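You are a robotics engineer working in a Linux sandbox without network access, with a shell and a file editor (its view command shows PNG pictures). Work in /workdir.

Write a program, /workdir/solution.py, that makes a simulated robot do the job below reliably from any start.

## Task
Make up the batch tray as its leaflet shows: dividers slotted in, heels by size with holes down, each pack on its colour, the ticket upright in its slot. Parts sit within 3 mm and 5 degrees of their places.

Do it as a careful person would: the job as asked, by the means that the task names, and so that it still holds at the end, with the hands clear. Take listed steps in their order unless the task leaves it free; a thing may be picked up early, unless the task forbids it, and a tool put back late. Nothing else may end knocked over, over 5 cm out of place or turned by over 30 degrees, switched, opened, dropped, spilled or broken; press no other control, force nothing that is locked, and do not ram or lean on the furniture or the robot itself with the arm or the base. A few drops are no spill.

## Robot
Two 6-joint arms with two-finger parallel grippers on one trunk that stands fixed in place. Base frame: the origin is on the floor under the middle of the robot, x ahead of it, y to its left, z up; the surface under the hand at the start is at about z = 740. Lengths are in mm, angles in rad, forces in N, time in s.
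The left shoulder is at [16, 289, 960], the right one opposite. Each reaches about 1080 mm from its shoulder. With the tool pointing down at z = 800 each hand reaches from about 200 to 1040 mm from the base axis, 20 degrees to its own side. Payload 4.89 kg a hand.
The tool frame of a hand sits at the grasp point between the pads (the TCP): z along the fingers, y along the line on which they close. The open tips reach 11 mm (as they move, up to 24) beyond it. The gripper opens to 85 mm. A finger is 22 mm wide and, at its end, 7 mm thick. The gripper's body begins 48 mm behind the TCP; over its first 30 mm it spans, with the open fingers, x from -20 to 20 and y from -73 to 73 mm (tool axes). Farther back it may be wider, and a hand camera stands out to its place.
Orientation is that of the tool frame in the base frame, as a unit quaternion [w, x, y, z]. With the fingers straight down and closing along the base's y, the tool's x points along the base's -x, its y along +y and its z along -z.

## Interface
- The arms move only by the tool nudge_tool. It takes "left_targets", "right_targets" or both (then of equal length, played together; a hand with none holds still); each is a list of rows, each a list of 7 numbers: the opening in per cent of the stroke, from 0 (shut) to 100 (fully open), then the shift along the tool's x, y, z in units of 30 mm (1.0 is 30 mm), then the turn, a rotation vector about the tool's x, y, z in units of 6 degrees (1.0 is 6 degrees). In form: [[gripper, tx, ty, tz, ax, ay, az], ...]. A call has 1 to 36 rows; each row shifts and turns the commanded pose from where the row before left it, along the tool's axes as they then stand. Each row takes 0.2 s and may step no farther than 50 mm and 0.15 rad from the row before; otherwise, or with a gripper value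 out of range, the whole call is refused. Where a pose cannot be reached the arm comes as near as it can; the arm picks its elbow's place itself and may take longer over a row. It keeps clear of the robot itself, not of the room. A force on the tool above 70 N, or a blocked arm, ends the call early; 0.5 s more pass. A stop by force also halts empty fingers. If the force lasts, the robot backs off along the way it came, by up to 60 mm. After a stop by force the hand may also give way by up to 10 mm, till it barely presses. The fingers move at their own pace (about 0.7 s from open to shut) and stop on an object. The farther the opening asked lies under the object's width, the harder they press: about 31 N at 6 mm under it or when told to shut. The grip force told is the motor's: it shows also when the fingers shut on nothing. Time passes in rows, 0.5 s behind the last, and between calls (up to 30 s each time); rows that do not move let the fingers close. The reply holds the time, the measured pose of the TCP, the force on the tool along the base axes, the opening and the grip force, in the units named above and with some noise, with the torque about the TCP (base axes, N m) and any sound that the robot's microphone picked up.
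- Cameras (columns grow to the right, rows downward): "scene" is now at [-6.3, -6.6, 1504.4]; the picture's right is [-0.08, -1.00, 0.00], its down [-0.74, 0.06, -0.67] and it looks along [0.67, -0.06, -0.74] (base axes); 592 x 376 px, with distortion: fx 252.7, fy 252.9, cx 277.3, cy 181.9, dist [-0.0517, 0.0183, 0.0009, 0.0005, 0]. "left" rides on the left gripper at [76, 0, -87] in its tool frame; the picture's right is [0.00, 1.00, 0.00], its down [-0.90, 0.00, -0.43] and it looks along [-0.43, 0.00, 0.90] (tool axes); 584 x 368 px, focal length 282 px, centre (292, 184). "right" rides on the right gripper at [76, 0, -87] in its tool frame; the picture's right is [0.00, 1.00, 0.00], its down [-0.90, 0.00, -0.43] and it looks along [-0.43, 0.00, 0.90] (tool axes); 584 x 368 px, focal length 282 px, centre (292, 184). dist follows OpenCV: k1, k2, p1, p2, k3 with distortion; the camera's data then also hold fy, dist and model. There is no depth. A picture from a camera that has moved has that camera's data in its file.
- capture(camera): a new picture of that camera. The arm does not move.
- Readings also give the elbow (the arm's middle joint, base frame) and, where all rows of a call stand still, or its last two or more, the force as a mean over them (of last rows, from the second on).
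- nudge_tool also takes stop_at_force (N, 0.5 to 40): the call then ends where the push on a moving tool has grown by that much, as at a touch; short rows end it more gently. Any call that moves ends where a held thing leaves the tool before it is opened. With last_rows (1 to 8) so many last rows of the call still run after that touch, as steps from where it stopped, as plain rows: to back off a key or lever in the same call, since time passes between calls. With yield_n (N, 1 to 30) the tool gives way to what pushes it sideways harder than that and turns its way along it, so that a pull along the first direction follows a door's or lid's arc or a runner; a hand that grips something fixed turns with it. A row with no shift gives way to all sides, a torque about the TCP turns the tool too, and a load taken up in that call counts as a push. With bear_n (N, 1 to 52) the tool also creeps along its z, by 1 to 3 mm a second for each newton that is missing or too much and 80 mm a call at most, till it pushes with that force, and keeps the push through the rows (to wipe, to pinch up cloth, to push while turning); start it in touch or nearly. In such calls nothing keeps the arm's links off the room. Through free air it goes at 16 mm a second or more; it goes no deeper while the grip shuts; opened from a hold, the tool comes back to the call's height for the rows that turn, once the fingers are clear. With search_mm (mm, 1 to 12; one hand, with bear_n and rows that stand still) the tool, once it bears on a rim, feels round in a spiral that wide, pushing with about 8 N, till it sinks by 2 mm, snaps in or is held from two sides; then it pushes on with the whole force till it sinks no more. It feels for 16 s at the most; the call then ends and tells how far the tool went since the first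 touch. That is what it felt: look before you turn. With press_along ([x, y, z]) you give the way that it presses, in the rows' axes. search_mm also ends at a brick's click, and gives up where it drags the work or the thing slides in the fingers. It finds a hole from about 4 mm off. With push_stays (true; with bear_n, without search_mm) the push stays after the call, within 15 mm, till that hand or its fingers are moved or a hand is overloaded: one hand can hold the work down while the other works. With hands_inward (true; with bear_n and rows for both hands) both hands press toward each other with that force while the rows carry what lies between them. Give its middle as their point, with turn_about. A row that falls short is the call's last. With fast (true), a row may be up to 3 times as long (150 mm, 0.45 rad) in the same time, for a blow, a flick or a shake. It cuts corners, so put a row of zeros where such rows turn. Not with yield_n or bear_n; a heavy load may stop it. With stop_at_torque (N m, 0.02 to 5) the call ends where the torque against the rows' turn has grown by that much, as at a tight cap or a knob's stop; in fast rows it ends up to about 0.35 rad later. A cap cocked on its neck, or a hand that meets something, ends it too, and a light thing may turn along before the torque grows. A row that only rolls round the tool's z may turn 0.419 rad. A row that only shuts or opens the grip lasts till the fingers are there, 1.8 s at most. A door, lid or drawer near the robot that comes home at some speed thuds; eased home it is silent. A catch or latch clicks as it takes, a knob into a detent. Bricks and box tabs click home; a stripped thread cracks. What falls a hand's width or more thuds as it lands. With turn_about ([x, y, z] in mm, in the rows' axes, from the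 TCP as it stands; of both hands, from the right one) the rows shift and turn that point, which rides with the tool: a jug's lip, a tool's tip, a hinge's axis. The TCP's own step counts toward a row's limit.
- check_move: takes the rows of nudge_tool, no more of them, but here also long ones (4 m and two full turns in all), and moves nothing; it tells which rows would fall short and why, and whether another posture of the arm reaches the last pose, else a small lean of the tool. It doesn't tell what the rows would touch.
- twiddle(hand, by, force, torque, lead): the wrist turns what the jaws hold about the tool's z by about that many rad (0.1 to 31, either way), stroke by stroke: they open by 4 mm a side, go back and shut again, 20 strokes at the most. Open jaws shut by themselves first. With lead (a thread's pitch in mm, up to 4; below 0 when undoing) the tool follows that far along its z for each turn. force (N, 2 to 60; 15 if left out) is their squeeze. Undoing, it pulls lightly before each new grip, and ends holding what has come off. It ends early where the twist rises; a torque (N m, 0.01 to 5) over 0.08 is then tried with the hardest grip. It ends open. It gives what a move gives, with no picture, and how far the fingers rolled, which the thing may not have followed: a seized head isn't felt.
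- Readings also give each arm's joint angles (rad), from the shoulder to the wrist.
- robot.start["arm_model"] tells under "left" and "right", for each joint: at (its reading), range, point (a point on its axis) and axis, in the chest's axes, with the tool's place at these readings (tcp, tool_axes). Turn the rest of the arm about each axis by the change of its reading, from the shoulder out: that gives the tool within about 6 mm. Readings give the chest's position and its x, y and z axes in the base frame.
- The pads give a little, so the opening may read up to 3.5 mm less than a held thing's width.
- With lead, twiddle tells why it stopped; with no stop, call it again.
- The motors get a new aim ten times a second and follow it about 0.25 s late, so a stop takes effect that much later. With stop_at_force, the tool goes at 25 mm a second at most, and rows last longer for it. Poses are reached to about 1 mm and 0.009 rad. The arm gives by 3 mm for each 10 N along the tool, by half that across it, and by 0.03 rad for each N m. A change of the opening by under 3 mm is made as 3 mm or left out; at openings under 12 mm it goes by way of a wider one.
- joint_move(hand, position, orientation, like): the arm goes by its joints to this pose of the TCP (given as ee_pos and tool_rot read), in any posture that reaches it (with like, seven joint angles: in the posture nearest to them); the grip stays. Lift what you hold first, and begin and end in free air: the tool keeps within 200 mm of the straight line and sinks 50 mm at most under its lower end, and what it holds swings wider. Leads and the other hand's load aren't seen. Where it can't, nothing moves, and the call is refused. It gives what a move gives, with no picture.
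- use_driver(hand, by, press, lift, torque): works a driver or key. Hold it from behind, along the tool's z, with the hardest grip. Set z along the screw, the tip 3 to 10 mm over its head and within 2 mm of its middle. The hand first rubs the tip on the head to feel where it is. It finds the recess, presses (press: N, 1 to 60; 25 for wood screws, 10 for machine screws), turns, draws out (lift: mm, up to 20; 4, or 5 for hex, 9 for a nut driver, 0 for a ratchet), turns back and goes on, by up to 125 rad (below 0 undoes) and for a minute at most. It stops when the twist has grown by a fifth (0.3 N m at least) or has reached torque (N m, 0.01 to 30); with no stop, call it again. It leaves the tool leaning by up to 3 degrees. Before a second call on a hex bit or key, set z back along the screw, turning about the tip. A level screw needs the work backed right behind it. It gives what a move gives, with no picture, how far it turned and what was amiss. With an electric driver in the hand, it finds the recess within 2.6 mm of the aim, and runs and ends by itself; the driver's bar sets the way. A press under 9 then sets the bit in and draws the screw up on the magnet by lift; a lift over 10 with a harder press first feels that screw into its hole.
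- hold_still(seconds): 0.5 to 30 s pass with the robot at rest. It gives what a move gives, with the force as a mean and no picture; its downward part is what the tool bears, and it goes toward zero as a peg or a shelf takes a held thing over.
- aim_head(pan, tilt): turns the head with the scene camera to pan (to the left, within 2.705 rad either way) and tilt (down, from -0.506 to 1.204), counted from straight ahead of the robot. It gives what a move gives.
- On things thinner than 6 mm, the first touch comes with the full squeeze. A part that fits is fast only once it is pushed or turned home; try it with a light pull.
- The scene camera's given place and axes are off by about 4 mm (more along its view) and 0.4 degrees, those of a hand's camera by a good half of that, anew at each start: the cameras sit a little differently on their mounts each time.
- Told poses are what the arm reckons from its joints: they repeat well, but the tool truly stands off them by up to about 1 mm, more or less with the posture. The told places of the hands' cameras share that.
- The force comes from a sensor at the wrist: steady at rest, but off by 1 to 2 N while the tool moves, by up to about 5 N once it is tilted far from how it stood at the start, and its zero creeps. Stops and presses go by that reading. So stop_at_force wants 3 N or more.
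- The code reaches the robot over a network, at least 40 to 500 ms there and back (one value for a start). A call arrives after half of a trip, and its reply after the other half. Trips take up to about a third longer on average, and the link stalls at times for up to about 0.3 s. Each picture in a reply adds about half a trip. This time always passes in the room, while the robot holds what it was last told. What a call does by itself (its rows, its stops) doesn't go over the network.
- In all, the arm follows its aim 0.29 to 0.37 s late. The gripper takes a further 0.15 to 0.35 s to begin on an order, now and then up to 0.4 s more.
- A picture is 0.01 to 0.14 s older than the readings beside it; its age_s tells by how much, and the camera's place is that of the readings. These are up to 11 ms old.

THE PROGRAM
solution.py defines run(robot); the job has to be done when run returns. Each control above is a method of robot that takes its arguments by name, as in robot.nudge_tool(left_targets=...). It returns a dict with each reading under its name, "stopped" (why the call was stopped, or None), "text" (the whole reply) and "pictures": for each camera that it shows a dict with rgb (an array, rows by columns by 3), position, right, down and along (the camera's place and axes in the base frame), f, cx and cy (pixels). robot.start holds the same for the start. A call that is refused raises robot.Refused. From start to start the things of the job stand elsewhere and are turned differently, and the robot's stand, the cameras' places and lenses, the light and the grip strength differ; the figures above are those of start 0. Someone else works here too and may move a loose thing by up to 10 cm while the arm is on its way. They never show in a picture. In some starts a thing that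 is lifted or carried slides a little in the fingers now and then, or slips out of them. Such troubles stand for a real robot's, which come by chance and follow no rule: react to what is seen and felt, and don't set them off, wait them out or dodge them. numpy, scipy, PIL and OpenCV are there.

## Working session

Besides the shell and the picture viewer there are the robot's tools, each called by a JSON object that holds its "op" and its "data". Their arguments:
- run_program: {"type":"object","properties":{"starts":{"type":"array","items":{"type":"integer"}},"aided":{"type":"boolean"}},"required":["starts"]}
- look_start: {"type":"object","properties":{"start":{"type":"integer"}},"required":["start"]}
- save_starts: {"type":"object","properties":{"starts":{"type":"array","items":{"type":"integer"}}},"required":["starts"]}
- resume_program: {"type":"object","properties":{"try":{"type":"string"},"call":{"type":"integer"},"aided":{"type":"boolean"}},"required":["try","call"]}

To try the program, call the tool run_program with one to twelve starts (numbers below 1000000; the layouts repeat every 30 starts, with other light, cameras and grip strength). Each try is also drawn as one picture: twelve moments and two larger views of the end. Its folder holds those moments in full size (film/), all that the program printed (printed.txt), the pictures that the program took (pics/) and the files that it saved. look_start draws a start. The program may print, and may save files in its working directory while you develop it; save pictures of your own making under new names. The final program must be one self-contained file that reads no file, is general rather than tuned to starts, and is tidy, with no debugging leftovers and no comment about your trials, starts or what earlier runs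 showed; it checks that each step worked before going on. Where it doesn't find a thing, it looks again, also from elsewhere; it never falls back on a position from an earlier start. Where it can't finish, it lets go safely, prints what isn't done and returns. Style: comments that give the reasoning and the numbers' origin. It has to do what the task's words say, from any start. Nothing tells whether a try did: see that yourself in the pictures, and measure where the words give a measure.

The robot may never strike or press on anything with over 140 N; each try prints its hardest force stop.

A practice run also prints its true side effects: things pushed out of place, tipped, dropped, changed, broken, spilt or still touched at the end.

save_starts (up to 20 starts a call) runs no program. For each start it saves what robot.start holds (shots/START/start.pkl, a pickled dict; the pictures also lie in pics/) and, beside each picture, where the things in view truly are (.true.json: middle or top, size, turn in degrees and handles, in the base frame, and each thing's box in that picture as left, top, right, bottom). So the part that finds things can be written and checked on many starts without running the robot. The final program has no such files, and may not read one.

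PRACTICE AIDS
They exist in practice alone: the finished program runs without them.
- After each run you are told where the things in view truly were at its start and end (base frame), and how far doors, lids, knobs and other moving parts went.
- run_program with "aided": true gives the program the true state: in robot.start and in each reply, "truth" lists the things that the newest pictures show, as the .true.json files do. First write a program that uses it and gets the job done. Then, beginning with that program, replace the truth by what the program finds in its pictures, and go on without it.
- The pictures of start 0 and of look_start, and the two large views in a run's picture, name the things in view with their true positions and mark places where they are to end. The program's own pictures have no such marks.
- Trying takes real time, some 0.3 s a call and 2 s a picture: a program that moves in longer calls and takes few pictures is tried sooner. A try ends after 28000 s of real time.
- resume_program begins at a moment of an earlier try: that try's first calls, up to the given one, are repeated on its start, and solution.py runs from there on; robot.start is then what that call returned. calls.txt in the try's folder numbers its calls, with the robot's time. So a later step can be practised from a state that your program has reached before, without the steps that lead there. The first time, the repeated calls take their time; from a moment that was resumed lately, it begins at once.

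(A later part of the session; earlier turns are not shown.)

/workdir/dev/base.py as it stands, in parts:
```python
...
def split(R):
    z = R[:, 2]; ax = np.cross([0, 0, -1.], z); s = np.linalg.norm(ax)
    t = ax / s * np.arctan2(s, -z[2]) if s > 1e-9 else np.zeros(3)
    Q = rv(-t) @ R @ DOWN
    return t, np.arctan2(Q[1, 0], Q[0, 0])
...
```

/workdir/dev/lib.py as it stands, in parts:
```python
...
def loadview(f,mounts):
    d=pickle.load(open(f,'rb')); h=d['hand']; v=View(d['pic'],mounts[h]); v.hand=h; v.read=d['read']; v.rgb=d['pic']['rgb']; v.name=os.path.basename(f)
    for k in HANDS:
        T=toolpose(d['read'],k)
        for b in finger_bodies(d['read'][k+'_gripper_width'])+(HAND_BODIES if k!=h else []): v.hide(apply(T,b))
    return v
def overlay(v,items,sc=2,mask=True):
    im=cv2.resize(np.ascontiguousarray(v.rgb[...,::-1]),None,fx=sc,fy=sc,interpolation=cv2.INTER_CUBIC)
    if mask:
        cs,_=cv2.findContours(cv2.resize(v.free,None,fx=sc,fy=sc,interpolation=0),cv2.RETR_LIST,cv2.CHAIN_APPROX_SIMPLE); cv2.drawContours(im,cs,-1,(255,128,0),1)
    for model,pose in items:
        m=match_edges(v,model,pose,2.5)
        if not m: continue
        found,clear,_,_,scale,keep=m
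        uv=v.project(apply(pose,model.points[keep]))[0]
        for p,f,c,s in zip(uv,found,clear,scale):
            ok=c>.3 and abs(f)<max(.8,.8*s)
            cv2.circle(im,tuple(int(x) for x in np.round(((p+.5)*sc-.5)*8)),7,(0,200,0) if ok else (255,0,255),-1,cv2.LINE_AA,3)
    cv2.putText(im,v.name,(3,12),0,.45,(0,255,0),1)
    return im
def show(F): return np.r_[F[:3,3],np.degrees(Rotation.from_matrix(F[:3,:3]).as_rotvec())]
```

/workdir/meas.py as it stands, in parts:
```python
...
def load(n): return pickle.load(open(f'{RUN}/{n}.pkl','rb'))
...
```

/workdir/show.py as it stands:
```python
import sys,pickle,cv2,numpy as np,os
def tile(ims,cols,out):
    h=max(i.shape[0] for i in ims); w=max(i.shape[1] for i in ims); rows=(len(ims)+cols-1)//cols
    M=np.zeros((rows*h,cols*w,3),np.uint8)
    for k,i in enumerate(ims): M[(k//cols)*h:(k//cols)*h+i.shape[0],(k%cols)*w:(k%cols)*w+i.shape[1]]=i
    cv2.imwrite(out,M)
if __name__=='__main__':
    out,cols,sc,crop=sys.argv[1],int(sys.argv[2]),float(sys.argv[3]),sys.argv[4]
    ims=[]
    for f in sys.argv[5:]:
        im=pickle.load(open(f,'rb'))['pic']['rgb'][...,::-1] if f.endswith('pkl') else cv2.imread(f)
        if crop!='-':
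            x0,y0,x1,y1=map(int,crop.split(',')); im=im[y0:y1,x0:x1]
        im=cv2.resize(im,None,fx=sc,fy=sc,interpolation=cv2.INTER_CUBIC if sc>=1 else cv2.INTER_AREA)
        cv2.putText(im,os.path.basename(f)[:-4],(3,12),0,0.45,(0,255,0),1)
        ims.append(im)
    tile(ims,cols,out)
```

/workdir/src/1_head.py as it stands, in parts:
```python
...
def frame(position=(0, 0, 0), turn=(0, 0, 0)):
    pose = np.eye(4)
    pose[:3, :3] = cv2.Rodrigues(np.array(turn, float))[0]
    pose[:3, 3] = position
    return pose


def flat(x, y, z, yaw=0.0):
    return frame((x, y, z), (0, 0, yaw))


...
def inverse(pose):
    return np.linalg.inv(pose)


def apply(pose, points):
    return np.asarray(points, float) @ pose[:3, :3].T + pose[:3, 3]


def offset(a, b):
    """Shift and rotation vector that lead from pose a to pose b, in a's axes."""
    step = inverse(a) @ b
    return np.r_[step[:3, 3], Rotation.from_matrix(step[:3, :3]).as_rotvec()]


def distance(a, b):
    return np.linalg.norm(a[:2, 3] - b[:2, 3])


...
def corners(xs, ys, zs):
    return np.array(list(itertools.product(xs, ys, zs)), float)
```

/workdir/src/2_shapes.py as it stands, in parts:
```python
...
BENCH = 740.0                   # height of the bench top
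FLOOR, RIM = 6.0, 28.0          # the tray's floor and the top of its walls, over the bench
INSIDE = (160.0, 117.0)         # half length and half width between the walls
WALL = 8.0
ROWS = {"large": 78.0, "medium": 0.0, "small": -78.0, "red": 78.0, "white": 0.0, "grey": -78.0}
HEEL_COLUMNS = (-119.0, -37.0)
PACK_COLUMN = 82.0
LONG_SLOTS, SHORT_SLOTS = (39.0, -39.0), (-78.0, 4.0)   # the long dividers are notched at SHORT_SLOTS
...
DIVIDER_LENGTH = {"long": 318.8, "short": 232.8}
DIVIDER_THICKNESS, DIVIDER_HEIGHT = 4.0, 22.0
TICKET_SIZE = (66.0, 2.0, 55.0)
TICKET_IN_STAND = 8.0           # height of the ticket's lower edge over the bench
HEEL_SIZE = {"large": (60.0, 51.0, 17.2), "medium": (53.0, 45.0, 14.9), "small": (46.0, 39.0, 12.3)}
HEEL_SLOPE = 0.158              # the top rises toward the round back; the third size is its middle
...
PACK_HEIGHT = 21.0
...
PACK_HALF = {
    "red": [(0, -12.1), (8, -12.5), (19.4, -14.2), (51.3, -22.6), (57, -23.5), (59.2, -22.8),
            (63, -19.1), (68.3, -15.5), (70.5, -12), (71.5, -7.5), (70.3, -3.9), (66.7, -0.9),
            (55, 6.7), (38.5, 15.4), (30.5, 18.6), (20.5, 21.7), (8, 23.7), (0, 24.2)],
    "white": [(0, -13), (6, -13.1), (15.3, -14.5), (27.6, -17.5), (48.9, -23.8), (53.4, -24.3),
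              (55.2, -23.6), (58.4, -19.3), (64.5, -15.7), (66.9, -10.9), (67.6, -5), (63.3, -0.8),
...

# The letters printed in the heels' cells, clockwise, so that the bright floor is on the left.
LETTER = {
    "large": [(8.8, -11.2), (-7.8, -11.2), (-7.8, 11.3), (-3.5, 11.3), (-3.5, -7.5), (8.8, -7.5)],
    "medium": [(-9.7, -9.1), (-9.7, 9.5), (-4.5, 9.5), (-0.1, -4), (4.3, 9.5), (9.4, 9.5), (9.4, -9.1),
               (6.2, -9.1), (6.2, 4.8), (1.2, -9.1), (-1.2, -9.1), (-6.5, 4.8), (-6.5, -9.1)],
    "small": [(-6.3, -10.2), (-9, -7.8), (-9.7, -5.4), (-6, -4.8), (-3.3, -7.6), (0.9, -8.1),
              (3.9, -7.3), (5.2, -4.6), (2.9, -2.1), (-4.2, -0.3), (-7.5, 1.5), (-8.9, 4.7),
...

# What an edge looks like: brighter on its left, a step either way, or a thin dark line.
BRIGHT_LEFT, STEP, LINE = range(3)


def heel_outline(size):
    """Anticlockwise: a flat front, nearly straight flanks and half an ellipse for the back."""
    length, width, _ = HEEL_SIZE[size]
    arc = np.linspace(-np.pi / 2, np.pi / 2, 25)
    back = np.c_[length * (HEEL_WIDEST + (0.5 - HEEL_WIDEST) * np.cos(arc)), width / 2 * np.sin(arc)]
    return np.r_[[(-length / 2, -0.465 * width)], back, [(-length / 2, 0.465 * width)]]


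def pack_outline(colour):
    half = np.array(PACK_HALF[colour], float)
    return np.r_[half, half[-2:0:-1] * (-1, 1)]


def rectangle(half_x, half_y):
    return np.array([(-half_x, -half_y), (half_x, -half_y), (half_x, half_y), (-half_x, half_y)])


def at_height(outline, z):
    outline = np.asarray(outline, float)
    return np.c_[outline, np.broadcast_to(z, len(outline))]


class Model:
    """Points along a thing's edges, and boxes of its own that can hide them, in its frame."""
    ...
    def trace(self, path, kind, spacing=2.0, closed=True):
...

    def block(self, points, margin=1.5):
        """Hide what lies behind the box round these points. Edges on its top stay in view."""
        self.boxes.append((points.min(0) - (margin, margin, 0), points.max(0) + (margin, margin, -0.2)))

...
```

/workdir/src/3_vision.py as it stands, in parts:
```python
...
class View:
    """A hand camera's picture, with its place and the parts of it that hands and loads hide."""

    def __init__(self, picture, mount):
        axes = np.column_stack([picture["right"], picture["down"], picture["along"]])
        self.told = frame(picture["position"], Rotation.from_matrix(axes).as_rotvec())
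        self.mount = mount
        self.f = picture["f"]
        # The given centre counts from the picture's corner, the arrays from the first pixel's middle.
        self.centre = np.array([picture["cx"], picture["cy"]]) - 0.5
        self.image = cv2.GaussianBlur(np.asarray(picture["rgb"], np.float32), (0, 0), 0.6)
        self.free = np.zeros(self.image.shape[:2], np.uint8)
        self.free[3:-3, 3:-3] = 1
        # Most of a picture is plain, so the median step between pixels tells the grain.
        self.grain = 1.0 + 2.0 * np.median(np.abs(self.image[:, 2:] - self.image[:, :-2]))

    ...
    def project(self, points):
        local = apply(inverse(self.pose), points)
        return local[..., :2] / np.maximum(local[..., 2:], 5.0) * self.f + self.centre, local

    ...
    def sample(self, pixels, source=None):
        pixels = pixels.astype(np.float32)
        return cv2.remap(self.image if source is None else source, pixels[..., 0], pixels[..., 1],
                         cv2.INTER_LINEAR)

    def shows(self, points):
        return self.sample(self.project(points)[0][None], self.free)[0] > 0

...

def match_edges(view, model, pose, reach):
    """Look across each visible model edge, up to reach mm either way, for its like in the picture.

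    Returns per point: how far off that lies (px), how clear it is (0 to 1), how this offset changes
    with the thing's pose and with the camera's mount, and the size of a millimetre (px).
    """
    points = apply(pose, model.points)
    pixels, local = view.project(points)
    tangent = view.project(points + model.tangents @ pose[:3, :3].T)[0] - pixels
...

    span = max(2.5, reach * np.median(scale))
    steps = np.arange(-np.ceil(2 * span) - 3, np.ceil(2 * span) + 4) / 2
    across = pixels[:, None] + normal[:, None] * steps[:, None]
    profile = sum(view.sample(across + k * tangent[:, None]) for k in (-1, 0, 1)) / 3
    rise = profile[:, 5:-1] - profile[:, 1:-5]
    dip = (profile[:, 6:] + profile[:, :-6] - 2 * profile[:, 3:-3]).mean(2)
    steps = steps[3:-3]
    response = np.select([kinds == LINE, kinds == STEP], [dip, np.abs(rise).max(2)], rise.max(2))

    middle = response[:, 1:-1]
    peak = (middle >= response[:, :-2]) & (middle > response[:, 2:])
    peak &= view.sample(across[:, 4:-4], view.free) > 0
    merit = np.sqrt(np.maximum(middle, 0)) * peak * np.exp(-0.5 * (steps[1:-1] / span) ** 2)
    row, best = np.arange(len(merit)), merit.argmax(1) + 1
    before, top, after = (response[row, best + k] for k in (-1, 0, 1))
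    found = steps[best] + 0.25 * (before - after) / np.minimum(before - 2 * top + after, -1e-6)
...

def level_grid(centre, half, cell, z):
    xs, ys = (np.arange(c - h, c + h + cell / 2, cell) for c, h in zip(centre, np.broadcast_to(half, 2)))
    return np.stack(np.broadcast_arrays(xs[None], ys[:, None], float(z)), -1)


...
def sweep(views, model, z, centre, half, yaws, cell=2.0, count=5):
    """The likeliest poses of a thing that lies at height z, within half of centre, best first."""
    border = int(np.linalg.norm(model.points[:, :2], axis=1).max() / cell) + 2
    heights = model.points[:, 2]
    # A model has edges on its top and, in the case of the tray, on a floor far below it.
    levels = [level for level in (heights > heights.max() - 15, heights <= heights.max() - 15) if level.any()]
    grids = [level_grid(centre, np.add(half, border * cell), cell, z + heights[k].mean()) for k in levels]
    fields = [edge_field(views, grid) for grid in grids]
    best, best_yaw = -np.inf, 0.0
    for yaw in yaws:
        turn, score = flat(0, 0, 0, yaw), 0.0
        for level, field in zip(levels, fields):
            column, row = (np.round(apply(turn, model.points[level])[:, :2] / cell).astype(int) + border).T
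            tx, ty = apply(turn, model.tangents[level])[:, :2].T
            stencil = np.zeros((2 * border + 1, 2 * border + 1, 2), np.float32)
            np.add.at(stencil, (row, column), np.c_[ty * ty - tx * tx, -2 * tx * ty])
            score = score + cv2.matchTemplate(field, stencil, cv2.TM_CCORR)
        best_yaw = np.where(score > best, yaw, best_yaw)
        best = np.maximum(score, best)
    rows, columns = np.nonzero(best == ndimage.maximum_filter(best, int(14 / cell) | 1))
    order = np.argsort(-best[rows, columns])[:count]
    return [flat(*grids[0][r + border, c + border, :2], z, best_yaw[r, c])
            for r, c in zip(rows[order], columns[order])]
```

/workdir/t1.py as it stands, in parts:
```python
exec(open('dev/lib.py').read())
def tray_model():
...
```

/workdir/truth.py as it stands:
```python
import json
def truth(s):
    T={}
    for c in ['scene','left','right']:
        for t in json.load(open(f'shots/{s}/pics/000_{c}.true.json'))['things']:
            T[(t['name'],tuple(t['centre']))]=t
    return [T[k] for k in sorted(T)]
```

```bash
cd /workdir && python3 - <<'E'
s=open('src/2_shapes.py').read()
a=s.index('    "white": [(0, -13)'); b=s.index('}\n\n# The letters')
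s=s[:a]+'''    "white": [(0, -12.2), (6, -12.3), (15.4, -13.7), (27.8, -16.7), (49, -23), (53.3, -23.5),
              (54.8, -22.9), (58, -18.6), (64, -15.1), (66.3, -10.5), (67, -5), (62.9, -1.1), (55, 4.8),
              (45.3, 10.8), (36.3, 15.5), (28.1, 18.9), (19.1, 21.9), (9.4, 23.7), (0, 24.1)],
    "grey": [(0, -12.2), (5.3, -12.3), (15.9, -14.1), (44.8, -22.8), (48.7, -23.1), (52.7, -18.6),
             (58.9, -15.3), (61.3, -11), (62.1, -5.5), (58.6, -1.6), (50.8, 4.6), (42.9, 10),
             (30.6, 16.8), (17.5, 21.4), (9.6, 23.1), (0, 23.7)],
'''+s[b:]
s=s.replace('''# What an edge looks like: brighter on its left, a step either way, or a thin dark line.
BRIGHT_LEFT, STEP, LINE = range(3)
''','''# What an edge looks like: brighter on its left, an outline that may step either way, or a thin
# dark line. ABSENT marks where a BRIGHT_LEFT edge must not go on: in a notch or past an end.
BRIGHT_LEFT, OUTLINE, LINE, ABSENT = range(4)
''')
a=s.index('    def block(')
s=s[:a]+'''    def block(self, points, margin):
        """Hide what lies behind the box round these points. Edges on its top stay in view."""
        self.boxes.append((points.min(0) - (margin, margin, -0.05), points.max(0) + (margin, margin, -0.05)))
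        return self

    def in_sight(self, eye):
        clear = np.ones(len(self.points), bool)
        ray = eye - self.points + 1e-9
        for low, high in self.boxes:
            a, b = (low - self.points) / ray, (high - self.points) / ray
            enter, leave = np.minimum(a, b).max(1), np.maximum(a, b).min(1)
            # A box behind the point does not hide it, but the point is then no part of an outline.
            clear &= (enter > leave) | ((leave < 0) & (self.kinds != OUTLINE))
        return clear


def trace_bar(model, pose, start, end, kind, spacing=3.0):
    """Both edges of a divider's bright top, from start to end along it."""
    for way in (1, -1):
        edge = [(x, -way * DIVIDER_THICKNESS / 2, DIVIDER_HEIGHT) for x in (start, end)[::way]]
        model.trace(apply(pose, edge), kind, spacing, closed=False)


def trace_plate(model, length, thickness, height, with_top):
    """The outline of an upright plate, as seen from either side."""
    x = length / 2
    for y in (-thickness / 2, thickness / 2):
        model.trace([(-x, y, height), (-x, y, 0), (x, y, 0), (x, y, height)], OUTLINE, closed=with_top)
    return model.block(corners((-x, x), (-thickness / 2, thickness / 2), (0, height)), -0.05)


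class Kind:
    """A kind of part: its footprint and height, its edges where it lies and its edges in the hand."""

    def __init__(self, name, family, outline, height, model, held_model=None, rest=0.0):
        self.name, self.family, self.outline, self.height = name, family, outline, height
        self.model, self.held_model = model, held_model or model
        self.rest = rest        # height of its underside over the bench before it is taken
        self.body = np.r_[at_height(outline, 0), at_height(outline, height)]

    def __str__(self):
        return f"{self.name} {self.family}".strip()


def divider_kind(name):
    half = DIVIDER_LENGTH[name] / 2
    notches = [x + side for x in SHORT_SLOTS for side in (-4.3, 4.3)] if name == "long" else []
    stops = [-half] + notches + [half]
    top, side = Model(), Model()
    for model in (top, side):
        for start, end in zip(stops[::2], stops[1::2]):
            trace_bar(model, frame(), start, end, BRIGHT_LEFT)
        for start, end in zip(notches[::2], notches[1::2]):
            trace_bar(model, frame(), start + 1.5, end - 1.5, ABSENT, 1.0)
        for way in (1, -1):
            model.trace([(way * half, way * y, DIVIDER_HEIGHT) for y in (-1.2, 1.2)], BRIGHT_LEFT, 0.4, False)
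    trace_bar(top, frame(), half + 4, half + 40, ABSENT)
    trace_bar(top, frame(), -half - 40, -half - 4, ABSENT)
    trace_plate(side, 2 * half, DIVIDER_THICKNESS, DIVIDER_HEIGHT, with_top=False)
    return Kind(name, "divider", rectangle(half, DIVIDER_THICKNESS / 2), DIVIDER_HEIGHT, top, side, rest=6.0)


def heel_kind(size):
    outline = heel_outline(size)
    top = at_height(outline, HEEL_SIZE[size][2] + HEEL_SLOPE * outline[:, 0])
    return Kind(size, "heel", outline, top[:, 2].max(), Model().trace(top, BRIGHT_LEFT))


def pack_kind(colour):
    outline = pack_outline(colour)
    return Kind(colour, "pack", outline, PACK_HEIGHT, Model().trace(at_height(outline, PACK_HEIGHT), BRIGHT_LEFT))


def ticket_kind():
    length, thickness, height = TICKET_SIZE
    standing = trace_plate(Model(), *TICKET_SIZE, with_top=True)
    standing.block(corners((-20, 20), (-6, 6), (-TICKET_IN_STAND, 6)), 1.5)     # the stand's jaws
    return Kind("", "ticket", rectangle(length / 2, thickness / 2), height, standing,
                trace_plate(Model(), *TICKET_SIZE, with_top=True), rest=TICKET_IN_STAND)


DIVIDERS = [divider_kind(name) for name in DIVIDER_LENGTH]
HEELS = [heel_kind(size) for size in HEEL_SIZE]
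PACKS = [pack_kind(colour) for colour in PACK_HALF]
TICKET = ticket_kind()


def tray_model(contents=()):
    """The prints on the tray's floor and the tops of its dividers; contents are (kind, pose in the tray)."""
    model, z = Model(), FLOOR + 0.3
    for size, x in itertools.product(HEEL_SIZE, HEEL_COLUMNS):
        model.trace(at_height(heel_outline(size) + (x, ROWS[size]), z), LINE, 4)
        model.trace(at_height(np.add(LETTER[size], (x, ROWS[size])), z), BRIGHT_LEFT, 3)
    for colour in PACK_HALF:
        model.trace(at_height(pack_outline(colour) + (PACK_COLUMN + 0.2, ROWS[colour]), z), OUTLINE, 4)
    x, y = INSIDE
    for way in (1, -1):
        model.block(corners((way * x, way * (x + WALL)), (-y, y), (FLOOR, RIM)), 1.5)
        model.block(corners((-x, x), (way * y, way * (y + WALL)), (FLOOR, RIM)), 1.5)
    for kind, pose in contents:
        model.block(apply(pose, kind.body), 1.5)
        if kind.family == "divider":
            half = DIVIDER_LENGTH[kind.name] / 2 - 8        # short of the ribs
            trace_bar(model, pose, -half, half, BRIGHT_LEFT, 6.0)
    return model

'''
open('src/2_shapes.py','w').write(s)

s=open('src/3_vision.py').read()
s=s.replace("kinds == STEP","kinds == OUTLINE")
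a=s.index('def match_edges'); b=s.index('def level_grid')
s=s[:a]+'''class Match:
    """Where a model's visible edges show in a picture, looking up to reach mm to either side.

    Per point: off, how far beside it the edge lies (px); clear, how plain that edge is (0 to 1);
    scale, the size of a millimetre (px); by_pose and by_mount, how the point moves across its edge
    with the thing's pose and with the camera's.
    """

    def __init__(self, view, model, pose, reach):
        points = apply(pose, model.points)
        pixels, local = view.project(points)
        tangent = view.project(points + model.tangents @ pose[:3, :3].T)[0] - pixels
        scale = view.f / np.maximum(local[:, 2], 5.0)
        length = np.linalg.norm(tangent, axis=1)
        self.seen = seen = (view.shows(points) & (length > 0.25 * scale)
                            & model.in_sight(apply(inverse(pose), view.pose[:3, 3])))
        self.reach, self.scale, self.kinds = reach, scale[seen], model.kinds[seen]
        local, tangent = local[seen], tangent[seen] / length[seen, None]
        normal = tangent[:, ::-1] * (1, -1)
        self.off = self.clear = np.zeros(0)
        if seen.any():
            self.off, self.clear = self.search(view, pixels[seen], tangent, normal)
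        in_camera = np.c_[normal, -np.sum(normal * local[:, :2], 1) / local[:, 2]] * self.scale[:, None]
        in_thing = in_camera @ view.pose[:3, :3].T @ pose[:3, :3]
        self.by_pose = np.c_[in_thing, np.cross(model.points[seen], in_thing)]
        self.by_mount = -np.c_[in_camera, np.cross(local, in_camera)]

    def search(self, view, pixels, tangent, normal):
        span = max(2.5, self.reach * np.median(self.scale))
        steps = np.arange(-np.ceil(2 * span) - 3, np.ceil(2 * span) + 4) / 2     # half pixels
        across = pixels[:, None] + normal[:, None] * steps[:, None]
        profile = sum(view.sample(across + k * tangent[:, None]) for k in (-1, 0, 1)) / 3
        # The colour that shows a step best counts: where red and green are burnt out, blue may not be.
        rise = profile[:, 5:-1] - profile[:, 1:-5]
        dip = (profile[:, 6:] + profile[:, :-6] - 2 * profile[:, 3:-3]).mean(2)
        kinds, steps = self.kinds[:, None], steps[3:-3]
        response = np.select([kinds == LINE, kinds == OUTLINE], [dip, np.abs(rise).max(2)], rise.max(2))

        middle = response[:, 1:-1]
        peak = (middle >= response[:, :-2]) & (middle > response[:, 2:])
        peak &= view.sample(across[:, 4:-4], view.free) > 0
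        merit = np.sqrt(np.maximum(middle, 0)) * peak * np.exp(-0.5 * (steps[1:-1] / span) ** 2)
        row, best = np.arange(len(merit)), merit.argmax(1) + 1
        before, top, after = (response[row, best + k] for k in (-1, 0, 1))
        off = steps[best] + 0.25 * (before - after) / np.minimum(before - 2 * top + after, -1e-6)
        found = merit.max(1) > 0
        return off * found, found * top ** 2 / (top ** 2 + (1.5 * view.grain) ** 2)

    def weights(self):
        """For least squares: a plain edge is good to half a pixel, and far ones are likely strays."""
        width = np.maximum(0.6, 0.5 * self.reach * self.scale)
        return (self.kinds != ABSENT) * self.clear / (1 + (self.off / width) ** 2) ** 2 / 0.5 ** 2


def agreement(views, model, pose, least=0.3):
    """The share of the visible edges that lie within 0.8 mm or 0.8 px; 0 if too few are in view."""
    hits, count, seen = 0.0, 0, False
    for view in views:
        match = Match(view, model, pose, 2.5)
        hit = match.clear * (np.abs(match.off) < 0.8 * np.maximum(1, match.scale))
        hits += np.sum(np.where(match.kinds == ABSENT, -2, 1) * hit)
        count += np.sum(match.kinds != ABSENT)
        seen |= match.seen
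    return float(hits / count) if np.mean(seen) >= least and count else 0.0


def gauss_newton(terms, spread, state):
    """One step for unknowns now at state, each expected within its spread of zero (0 holds it fast)."""
    matrix, pull = np.eye(len(spread)), -state / np.where(spread > 0, spread, np.inf)
    for match, slope in terms:
        slope, weights = slope * spread, match.weights()
        matrix += slope.T @ (slope * weights[:, None])
        pull += slope.T @ (weights * match.off)
    return np.linalg.solve(matrix, pull) * spread


LYING = np.array([30, 30, 0, 0, 0, 0.5])        # a thing on the bench can only shift and turn


def fit(views, model, pose, spread=LYING, reaches=(5, 3, 2, 1, 1)):
    """Move a model onto its edges in the pictures. Returns the agreement and the pose."""
    moved = np.zeros(6)
    for reach in reaches:
        matches = [Match(view, model, pose, reach) for view in views]
        step = gauss_newton([(match, match.by_pose) for match in matches], np.array(spread, float), moved)
        pose, moved = pose @ frame(step[:3], step[3:]), moved + step
    return agreement(views, model, pose), pose


def best_fit(views, model, poses, **options):
    return max((fit(views, model, pose, **options) for pose in poses), key=lambda result: result[0],
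               default=(0.0, None))


def calibrate(views, model, pose):
    """Correct both cameras' mounts on pictures of one thing from many sides. Returns its pose.

    The task gives a mount as off by some 2 mm, more along its view, and 0.25 degrees. The arm's own
    error, about 0.4 mm, differs with the posture, so each picture gets a small correction of its own.
    """
    mount, arm = (2, 2, 3.5, 0.005, 0.005, 0.005), (0.4, 0.4, 0.4, 0.0007, 0.0007, 0.0007)
    spread = np.concatenate([LYING, mount, mount] + [arm] * len(views))
    state = np.zeros((3 + len(views), 6))
    for reach in (8, 6, 4, 3, 2, 1, 1, 1):
        terms = []
        for index, view in enumerate(views):
            rows = [1 + HANDS.index(view.hand), 3 + index]
            view.mount = state[rows].sum(0)
            match = Match(view, model, pose, reach)
            slope = np.zeros((len(match.off),) + state.shape)
            slope[:, 0], slope[:, rows] = match.by_pose, match.by_mount[:, None]
            terms.append((match, slope.reshape(-1, state.size)))
        step = gauss_newton(terms, spread, state.ravel()).reshape(-1, 6)
        pose, state = pose @ frame(step[0, :3], step[0, 3:]), state + step
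    return pose, dict(zip(HANDS, state[1:3]))


'''+s[b:]
s=s.replace("def __init__(self, picture, mount):","def __init__(self, hand, picture, mount):").replace("        self.mount = mount\n        self.f","        self.hand, self.mount = hand, mount\n        self.f")
s=s.replace('''            np.add.at(stencil, (row, column), np.c_[ty * ty - tx * tx, -2 * tx * ty])''','''            sign = np.where(model.kinds[level] == ABSENT, -1, 1)[:, None]
            np.add.at(stencil, (row, column), sign * np.c_[ty * ty - tx * tx, -2 * tx * ty])''')
s+='''
def yellow_spots(view, z):
    """Where yellow patches no larger than the ticket lie, if their middles are at height z."""
    red, green, blue = np.moveaxis(view.image + 5, 2, 0)
    # Against the bench, which fills most of a picture and so tells the camera's colour cast.
    yellow = green / blue / np.median((green / blue)[view.free > 0])
    spots = []
    for level in (1.4, 1.7, 2.0):
        patch = (yellow > level) & (green > 0.75 * red) & (view.free > 0)
        _, _, boxes, middles = cv2.connectedComponentsWithStats(patch.astype(np.uint8))
        for (_, _, width, height, area), middle in zip(boxes[1:], middles[1:]):
            ray = view.pose[:3, :3] @ np.r_[(middle - view.centre) / view.f, 1]
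            depth = (z - view.pose[2, 3]) / min(ray[2], -1e-3)
            pixel = depth / view.f
            if 25 < max(width, height) * pixel < 110 and area * pixel ** 2 > 250:
                spots.append(view.pose[:3, 3] + depth * ray)
    return spots

'''
open('src/3_vision.py','w').write(s)
s=open('dev/lib.py').read()
s=s.replace("View(d['pic'],mounts[h])","View(h,d['pic'],mounts[h])").replace('''        m=match_edges(v,model,pose,2.5)
        if not m: continue
        found,clear,_,_,scale,keep=m
''','''        m=Match(v,model,pose,2.5)
        found,clear,scale,keep=m.off,m.clear,m.scale,m.seen
''')
s+='''
def truth_pose(t):
    F=flat(*t['centre'][:2],BENCH,t['yaw']*DEG)
    return F@frame((0,-7,0)) if 'tray' in t['name'] else F
'''
open('dev/lib.py','w').write(s)
E
cat > t4.py <<'E'
exec(open('dev/lib.py').read())
from truth import truth
M=tray_model()
for s in map(int,sys.argv[1:]):
    mounts={h:np.zeros(6) for h in HANDS}
    V=[loadview(f,mounts) for f in sorted(glob.glob(f'runs/007_start{s}/*pkl'))]
    S=[v for v in V if 'survey' in v.name]; TT=truth(s)
    q,T=best_fit(S,M,sweep(S,M,BENCH,(700,0),(250,300),np.arange(0,360,4)*DEG,cell=4,count=3),reaches=(10,8,5,3,2,1))
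    T,mounts=calibrate(V,M,T)
    print('start',s,show(T)[[0,1,5]],[round(agreement([v],M,T,.1),2) for v in V])
    for kind in DIVIDERS+HEELS+PACKS+[TICKET]:
        t=time.time()
        if kind is TICKET:
            sp=[p for v in S for p in yellow_spots(v,BENCH+40)]; U=[]
            for p in sp:
                if all(np.linalg.norm(p-u)>8 for u in U): U.append(p)
            R=[best_fit(S,kind.model,[flat(p[0],p[1],BENCH+8,y) for y in np.arange(0,180,30)*DEG],reaches=(12,8,5,3,2,1)) for p in U]
        else:
            C=sweep(S,kind.model,BENCH+kind.rest,(750,0),(400,650),np.arange(0,360,{'heel':15,'pack':6,'divider':2}[kind.family])*DEG,count=10)
            R=[fit(S,kind.model,c) for c in C]
        R.sort(key=lambda r:-r[0]); out=[]
        for q,F in R[:5]:
            tt=min(TT,key=lambda t:distance(truth_pose(t),F)+100*('rack' in t['name'])); d=offset(truth_pose(tt),F)
            ok=all(w in tt['name'] for w in str(kind).split()) and np.hypot(*d[:2])<8
            out.append('%.2f[%.1f %.1f %.1f]'%(q,d[0],d[1],d[5]/DEG) if ok else '%.2f(%s)'%(q,tt['name'][:3]+tt['name'][-9:-4] if np.hypot(*d[:2])<30 else '%d,%d'%tuple(F[:2,3])))
        print('  %-14s %.1fs'%(kind,time.time()-t),*out)
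E
python3 t4.py 11 19 24
```

```text
start 11 [636.86  65.04 -89.61] [0.65, 0.52, 0.71, 0.94, 0.96, 0.96, 0.6, 0.44, 0.0, 0.91]
  long divider   4.7s 0.48(525,60) 0.47[1.4 0.6 0.1] 0.44[0.8 1.0 -0.2] 0.30(759,103) 0.28(689,230)
  short divider  3.9s 0.68(663,-416) 0.67(877,-603) 0.66[1.2 0.1 0.1] 0.65(877,-596) 0.57(626,230)
  large heel     0.8s 0.98[0.3 -0.7 0.4] 0.52[2.9 -0.3 5.3] 0.44(643,-513) 0.41(medbare ) 0.35(medbare )
  medium heel    0.7s 0.99[0.7 0.3 -0.4] 0.98[1.0 -0.1 -0.8] 0.50(larbare ) 0.46(larbare ) 0.37(smabare )
  small heel     0.7s 1.00[0.6 0.6 0.9] 0.64[1.7 -0.2 -3.1] 0.46(588,-168) 0.40(baney co) 0.38(1029,-608)
  red pack       1.9s 0.63[2.9 1.5 -1.6] 0.62(bante co) 0.40(baney co) 0.33(shot div) 0.33(689,281)
  white pack     1.8s 0.62[-1.0 -1.6 -0.5] 0.54(baney co) 0.48(baned co) 0.38(711,268) 0.34(693,281)
  grey pack      2.2s 0.48(bante co) 0.45(baned co) 0.43[1.6 -0.4 -2.2] 0.42(baned co) 0.35(710,268)
  ticket         1.2s 0.62(794,-612) 0.58(590,-415) 0.54(738,-414) 0.52(727,-414) 0.52(657,-415)
start 19 [ 770.19   46.4  -100.15] [0.94, 0.98, 0.98, 0.96, 0.95, 0.96, 0.94, 0.95, 0.9, 0.91]
  long divider   4.8s 0.89[-1.2 -1.0 0.0] 0.81[-1.2 -1.0 0.1] 0.70(761,259) 0.68(760,289) 0.61(846,289)
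  short divider  4.1s 0.99[-0.9 -0.7 -0.0] 0.97[-1.2 -0.7 0.1] 0.74(846,349) 0.72(846,319) 0.72(811,206)
  large heel     0.8s 1.00[1.5 0.6 0.1] 0.99[-0.6 0.3 -0.0] 0.51(622,460) 0.50(623,443) 0.41(medbare )
  medium heel    0.8s 0.99[-0.4 -0.1 0.5] 0.96[1.7 -1.5 0.4] 0.51(851,613) 0.44(1059,-632) 0.43(620,447)
  small heel     0.7s 1.00[-1.0 0.5 -0.4] 0.99[-0.3 -1.2 0.1] 0.52(baned co) 0.50(medbare ) 0.49(992,-342)
  red pack       1.9s 0.63[1.6 -0.4 -0.2] 0.60(bante co) 0.46(baney co) 0.42(764,280) 0.41(baney co)
  white pack     1.8s 0.62(baney co) 0.61[2.2 0.4 -1.0] 0.54(baney co) 0.51(baned co) 0.41(827,-36)
  grey pack      2.2s 0.61[3.2 0.7 -3.6] 0.58(baned co) 0.53(bante co) 0.48(bante co) 0.41(baned co)
  ticket         2.2s 0.78[-0.1 -2.7 -175.9] 0.56(858,-663) 0.53(1168,465) 0.52(935,-597) 0.50(732,-416)
start 24 [767.16  49.09  99.48] [0.9, 0.95, 0.96, 0.94, 0.93, 0.93, 0.9, 0.84, 0.84, 0.87]
  long divider   5.3s 0.85[0.3 0.3 -0.1] 0.77[0.1 0.2 -0.1] 0.68(762,260) 0.68(762,290) 0.59(847,260)
  short divider  4.2s 0.98[0.6 0.4 -0.1] 0.97[0.3 0.3 -0.1] 0.86(913,472) 0.71(847,350) 0.66(731,210)
  large heel     0.9s 0.93[0.2 0.3 0.2] 0.91[-0.2 -0.7 0.1] 0.45(891,617) 0.43(792,-512) 0.42(856,617)
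  medium heel    0.8s 0.99[1.1 0.0 0.0] 0.96[0.9 -0.4 -0.3] 0.56(854,615) 0.45(larbare ) 0.43(larbare )
  small heel     0.8s 0.99[-0.3 1.0 0.0] 0.93[0.0 0.1 -1.0] 0.49(672,337) 0.46(666,-235) 0.46(baney co)
  red pack       2.0s 0.61(bante co) 0.53[-1.0 -0.0 2.0] 0.47(baney co) 0.38(761,298) 0.37(765,281)
  white pack     2.0s 0.55(baney co) 0.55[1.7 0.2 -1.0] 0.52(baned co) 0.34(674,119) 0.33(826,154)
  grey pack      2.3s 0.57(bante co) 0.49(baned co) 0.49[1.3 -0.0 -1.4] 0.39(671,117) 0.39(670,127)
  ticket         1.5s 0.88[-0.2 2.0 178.5] 0.54(643,-415) 0.53(866,-415) 0.50(1174,466) 0.47(1092,-415)
```

```bash
cd /workdir && cat > t5.py <<'E'
exec(open('dev/lib.py').read())
from truth import truth
T,mounts=pickle.load(open('runs/006_start0/cal.pickle','rb'))
rows=[]
for kind in PACKS:
    V=[loadview(f,mounts) for f in sorted(glob.glob(f'runs/006_start0/pack_{kind.name}*pkl'))]
    tt=[t for t in truth(0) if kind.name in t['name']][0]; F0=truth_pose(tt)
    q,F=fit(V,kind.model,F0,spread=[30,30,5,.05,.05,.5],reaches=(5,3,3,2,2,2))
    print(kind,q,offset(F0,F)/[1,1,1,DEG,DEG,DEG])
    S=5; g=level_grid((0,0),(80,32),1/S,PACK_HEIGHT)[::-1]
    ims=[]
    for v in V[:2]:
        im=v.sample(v.project(apply(F,g))[0]).clip(0,255).astype(np.uint8)[...,::-1].copy()
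        cv2.polylines(im,[np.round((kind.outline*(1,-1)+(80,32))*S*8).astype(np.int32)],True,(0,255,0),1,cv2.LINE_AA,3); ims.append(im)
    rows+=ims
tile(rows,2,'v/a.png')
E
python3 t5.py
```

```text
red pack 0.7192587381527747 [1.14 1.03 2.5  1.73 0.59 0.29]
white pack 0.6974232196807861 [-0.58 -0.7   2.19  2.41 -0.52  0.45]
grey pack 0.6443219950629605 [ 1.51  2.06  2.32  2.84  0.35 -1.19]
```

View /workdir/v/a.png

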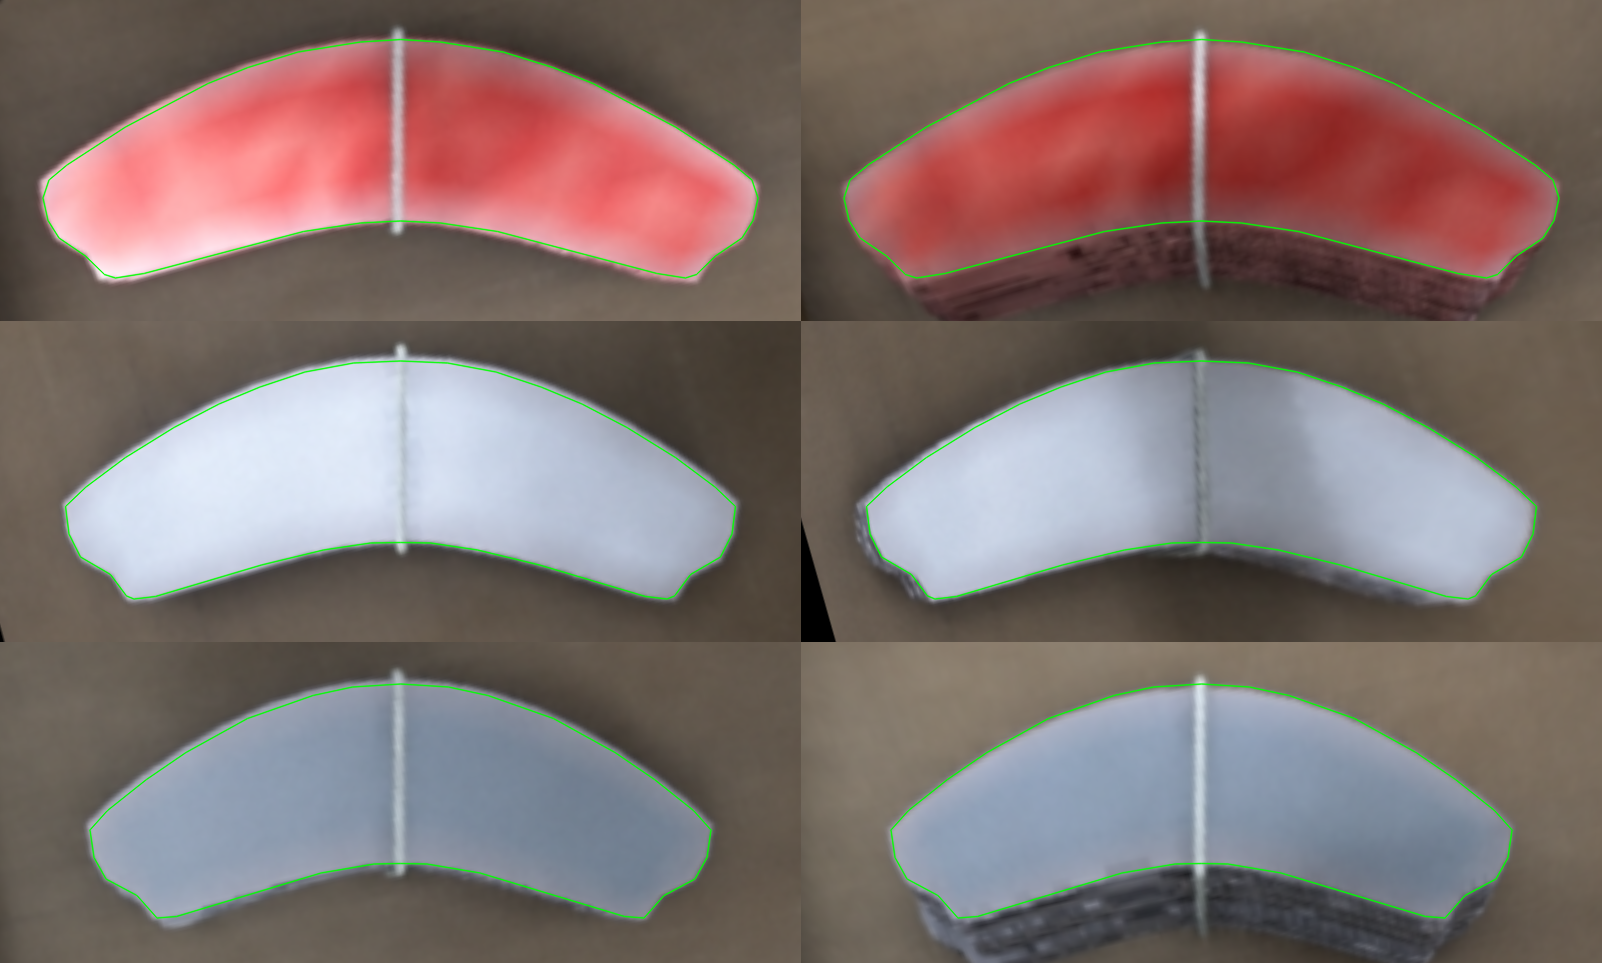

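```bash
cd /workdir && cat > t5.py <<'E'
exec(open('dev/lib.py').read())
from truth import truth
def grow(P,d):
    e=np.roll(P,-1,0)-P; e/=np.linalg.norm(e,axis=1)[:,None]; n=np.c_[-e[:,1],e[:,0]]; m=n+np.roll(n,1,0); m/=(1+np.sum(n*np.roll(n,1,0),1))[:,None]
    return P-d*m
T,mounts=pickle.load(open('runs/006_start0/cal.pickle','rb'))
for kind in PACKS:
    V=[loadview(f,mounts) for f in sorted(glob.glob(f'runs/006_start0/pack_{kind.name}*pkl'))]
    tt=[t for t in truth(0) if kind.name in t['name']][0]; F0=truth_pose(tt)
    for d in (.4,.7,1.,1.3):
        m=Model().trace(at_height(grow(kind.outline,d),21),BRIGHT_LEFT)
        q,F=fit(V,m,F0,spread=[30,30,5,0,0,.5],reaches=(5,3,3,2,2,1,1))
        print(kind,d,round(q,2),offset(F0,F)/[1,1,1,DEG,DEG,DEG],np.mean([np.median(abs(x.off/x.scale)) for x in [Match(v,m,F,2) for v in V]]).round(2))
R={k.name:[] for k in PACKS}
for s in (11,19,24,17,9,22):
    mounts={h:np.zeros(6) for h in HANDS}; M=tray_model()
    V=[loadview(f,mounts) for f in sorted(glob.glob(f'runs/007_start{s}/*pkl'))]; TT=truth(s)
    T,mounts=calibrate(V,M,truth_pose([t for t in TT if 'tray' in t['name']][0]))
    for kind in PACKS:
        F0=truth_pose([t for t in TT if kind.name in t['name']][0]); m=Model().trace(at_height(grow(kind.outline,.9),21),BRIGHT_LEFT)
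        q,F=fit([v for v in V if v.hand=='right'],m,F0,spread=[30,30,0,0,0,.5]); R[kind.name].append(np.r_[q,offset(F0,F)[[0,1,5]]/[1,1,DEG]])
for k,r in R.items(): print(k); print(np.array(r).T)
E
python3 t5.py
```

```text
red pack 0.4 0.93 [0.9  0.73 1.75 0.   0.   0.18] 0.23
red pack 0.7 0.97 [0.8  0.81 1.31 0.   0.   0.22] 0.19
red pack 1.0 0.96 [0.68 0.84 0.73 0.   0.   0.27] 0.25
red pack 1.3 0.82 [0.63 0.95 0.09 0.   0.   0.27] 0.4
white pack 0.4 0.92 [-0.41 -1.17  1.31  0.    0.    0.49] 0.32
white pack 0.7 0.97 [-0.26 -1.06  0.57  0.    0.    0.45] 0.21
white pack 1.0 0.97 [-0.22 -0.98 -0.31  0.    0.    0.48] 0.22
white pack 1.3 0.91 [-0.28 -0.89 -1.23  0.    0.    0.51] 0.28
grey pack 0.4 0.89 [ 1.41  1.59  1.69  0.    0.   -1.23] 0.32
grey pack 0.7 0.97 [ 1.34  1.69  1.03  0.    0.   -1.22] 0.16
grey pack 1.0 0.97 [ 1.25  1.76  0.6   0.    0.   -1.18] 0.17
grey pack 1.3 0.93 [ 1.14  1.83  0.02  0.    0.   -1.1 ] 0.29
red
[[ 0.95  0.9   0.94  0.96  0.86  0.85]
 [ 1.99  0.93  0.11  0.66  0.78  1.81]
 [ 0.69 -1.04 -0.34  0.94 -0.72  0.89]
 [ 0.53  0.68  0.38  0.6   0.14 -0.04]]
white
[[ 0.93  0.86  0.97  0.93  0.84  0.92]
 [-1.38  0.08  0.2  -0.23 -0.7   0.43]
 [-1.97 -0.87 -0.9  -1.06 -0.02 -1.45]
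 [ 0.58  0.43  0.52  0.11  1.1   0.65]]
grey
[[ 0.95  0.77  0.92  0.9   0.93  0.92]
 [ 0.61  1.4   0.97  1.15  0.98  1.44]
 [ 0.51 -0.49  1.16  1.04  0.04  0.75]
 [-2.23 -1.81 -1.42 -1.17 -1.66 -1.37]]
```

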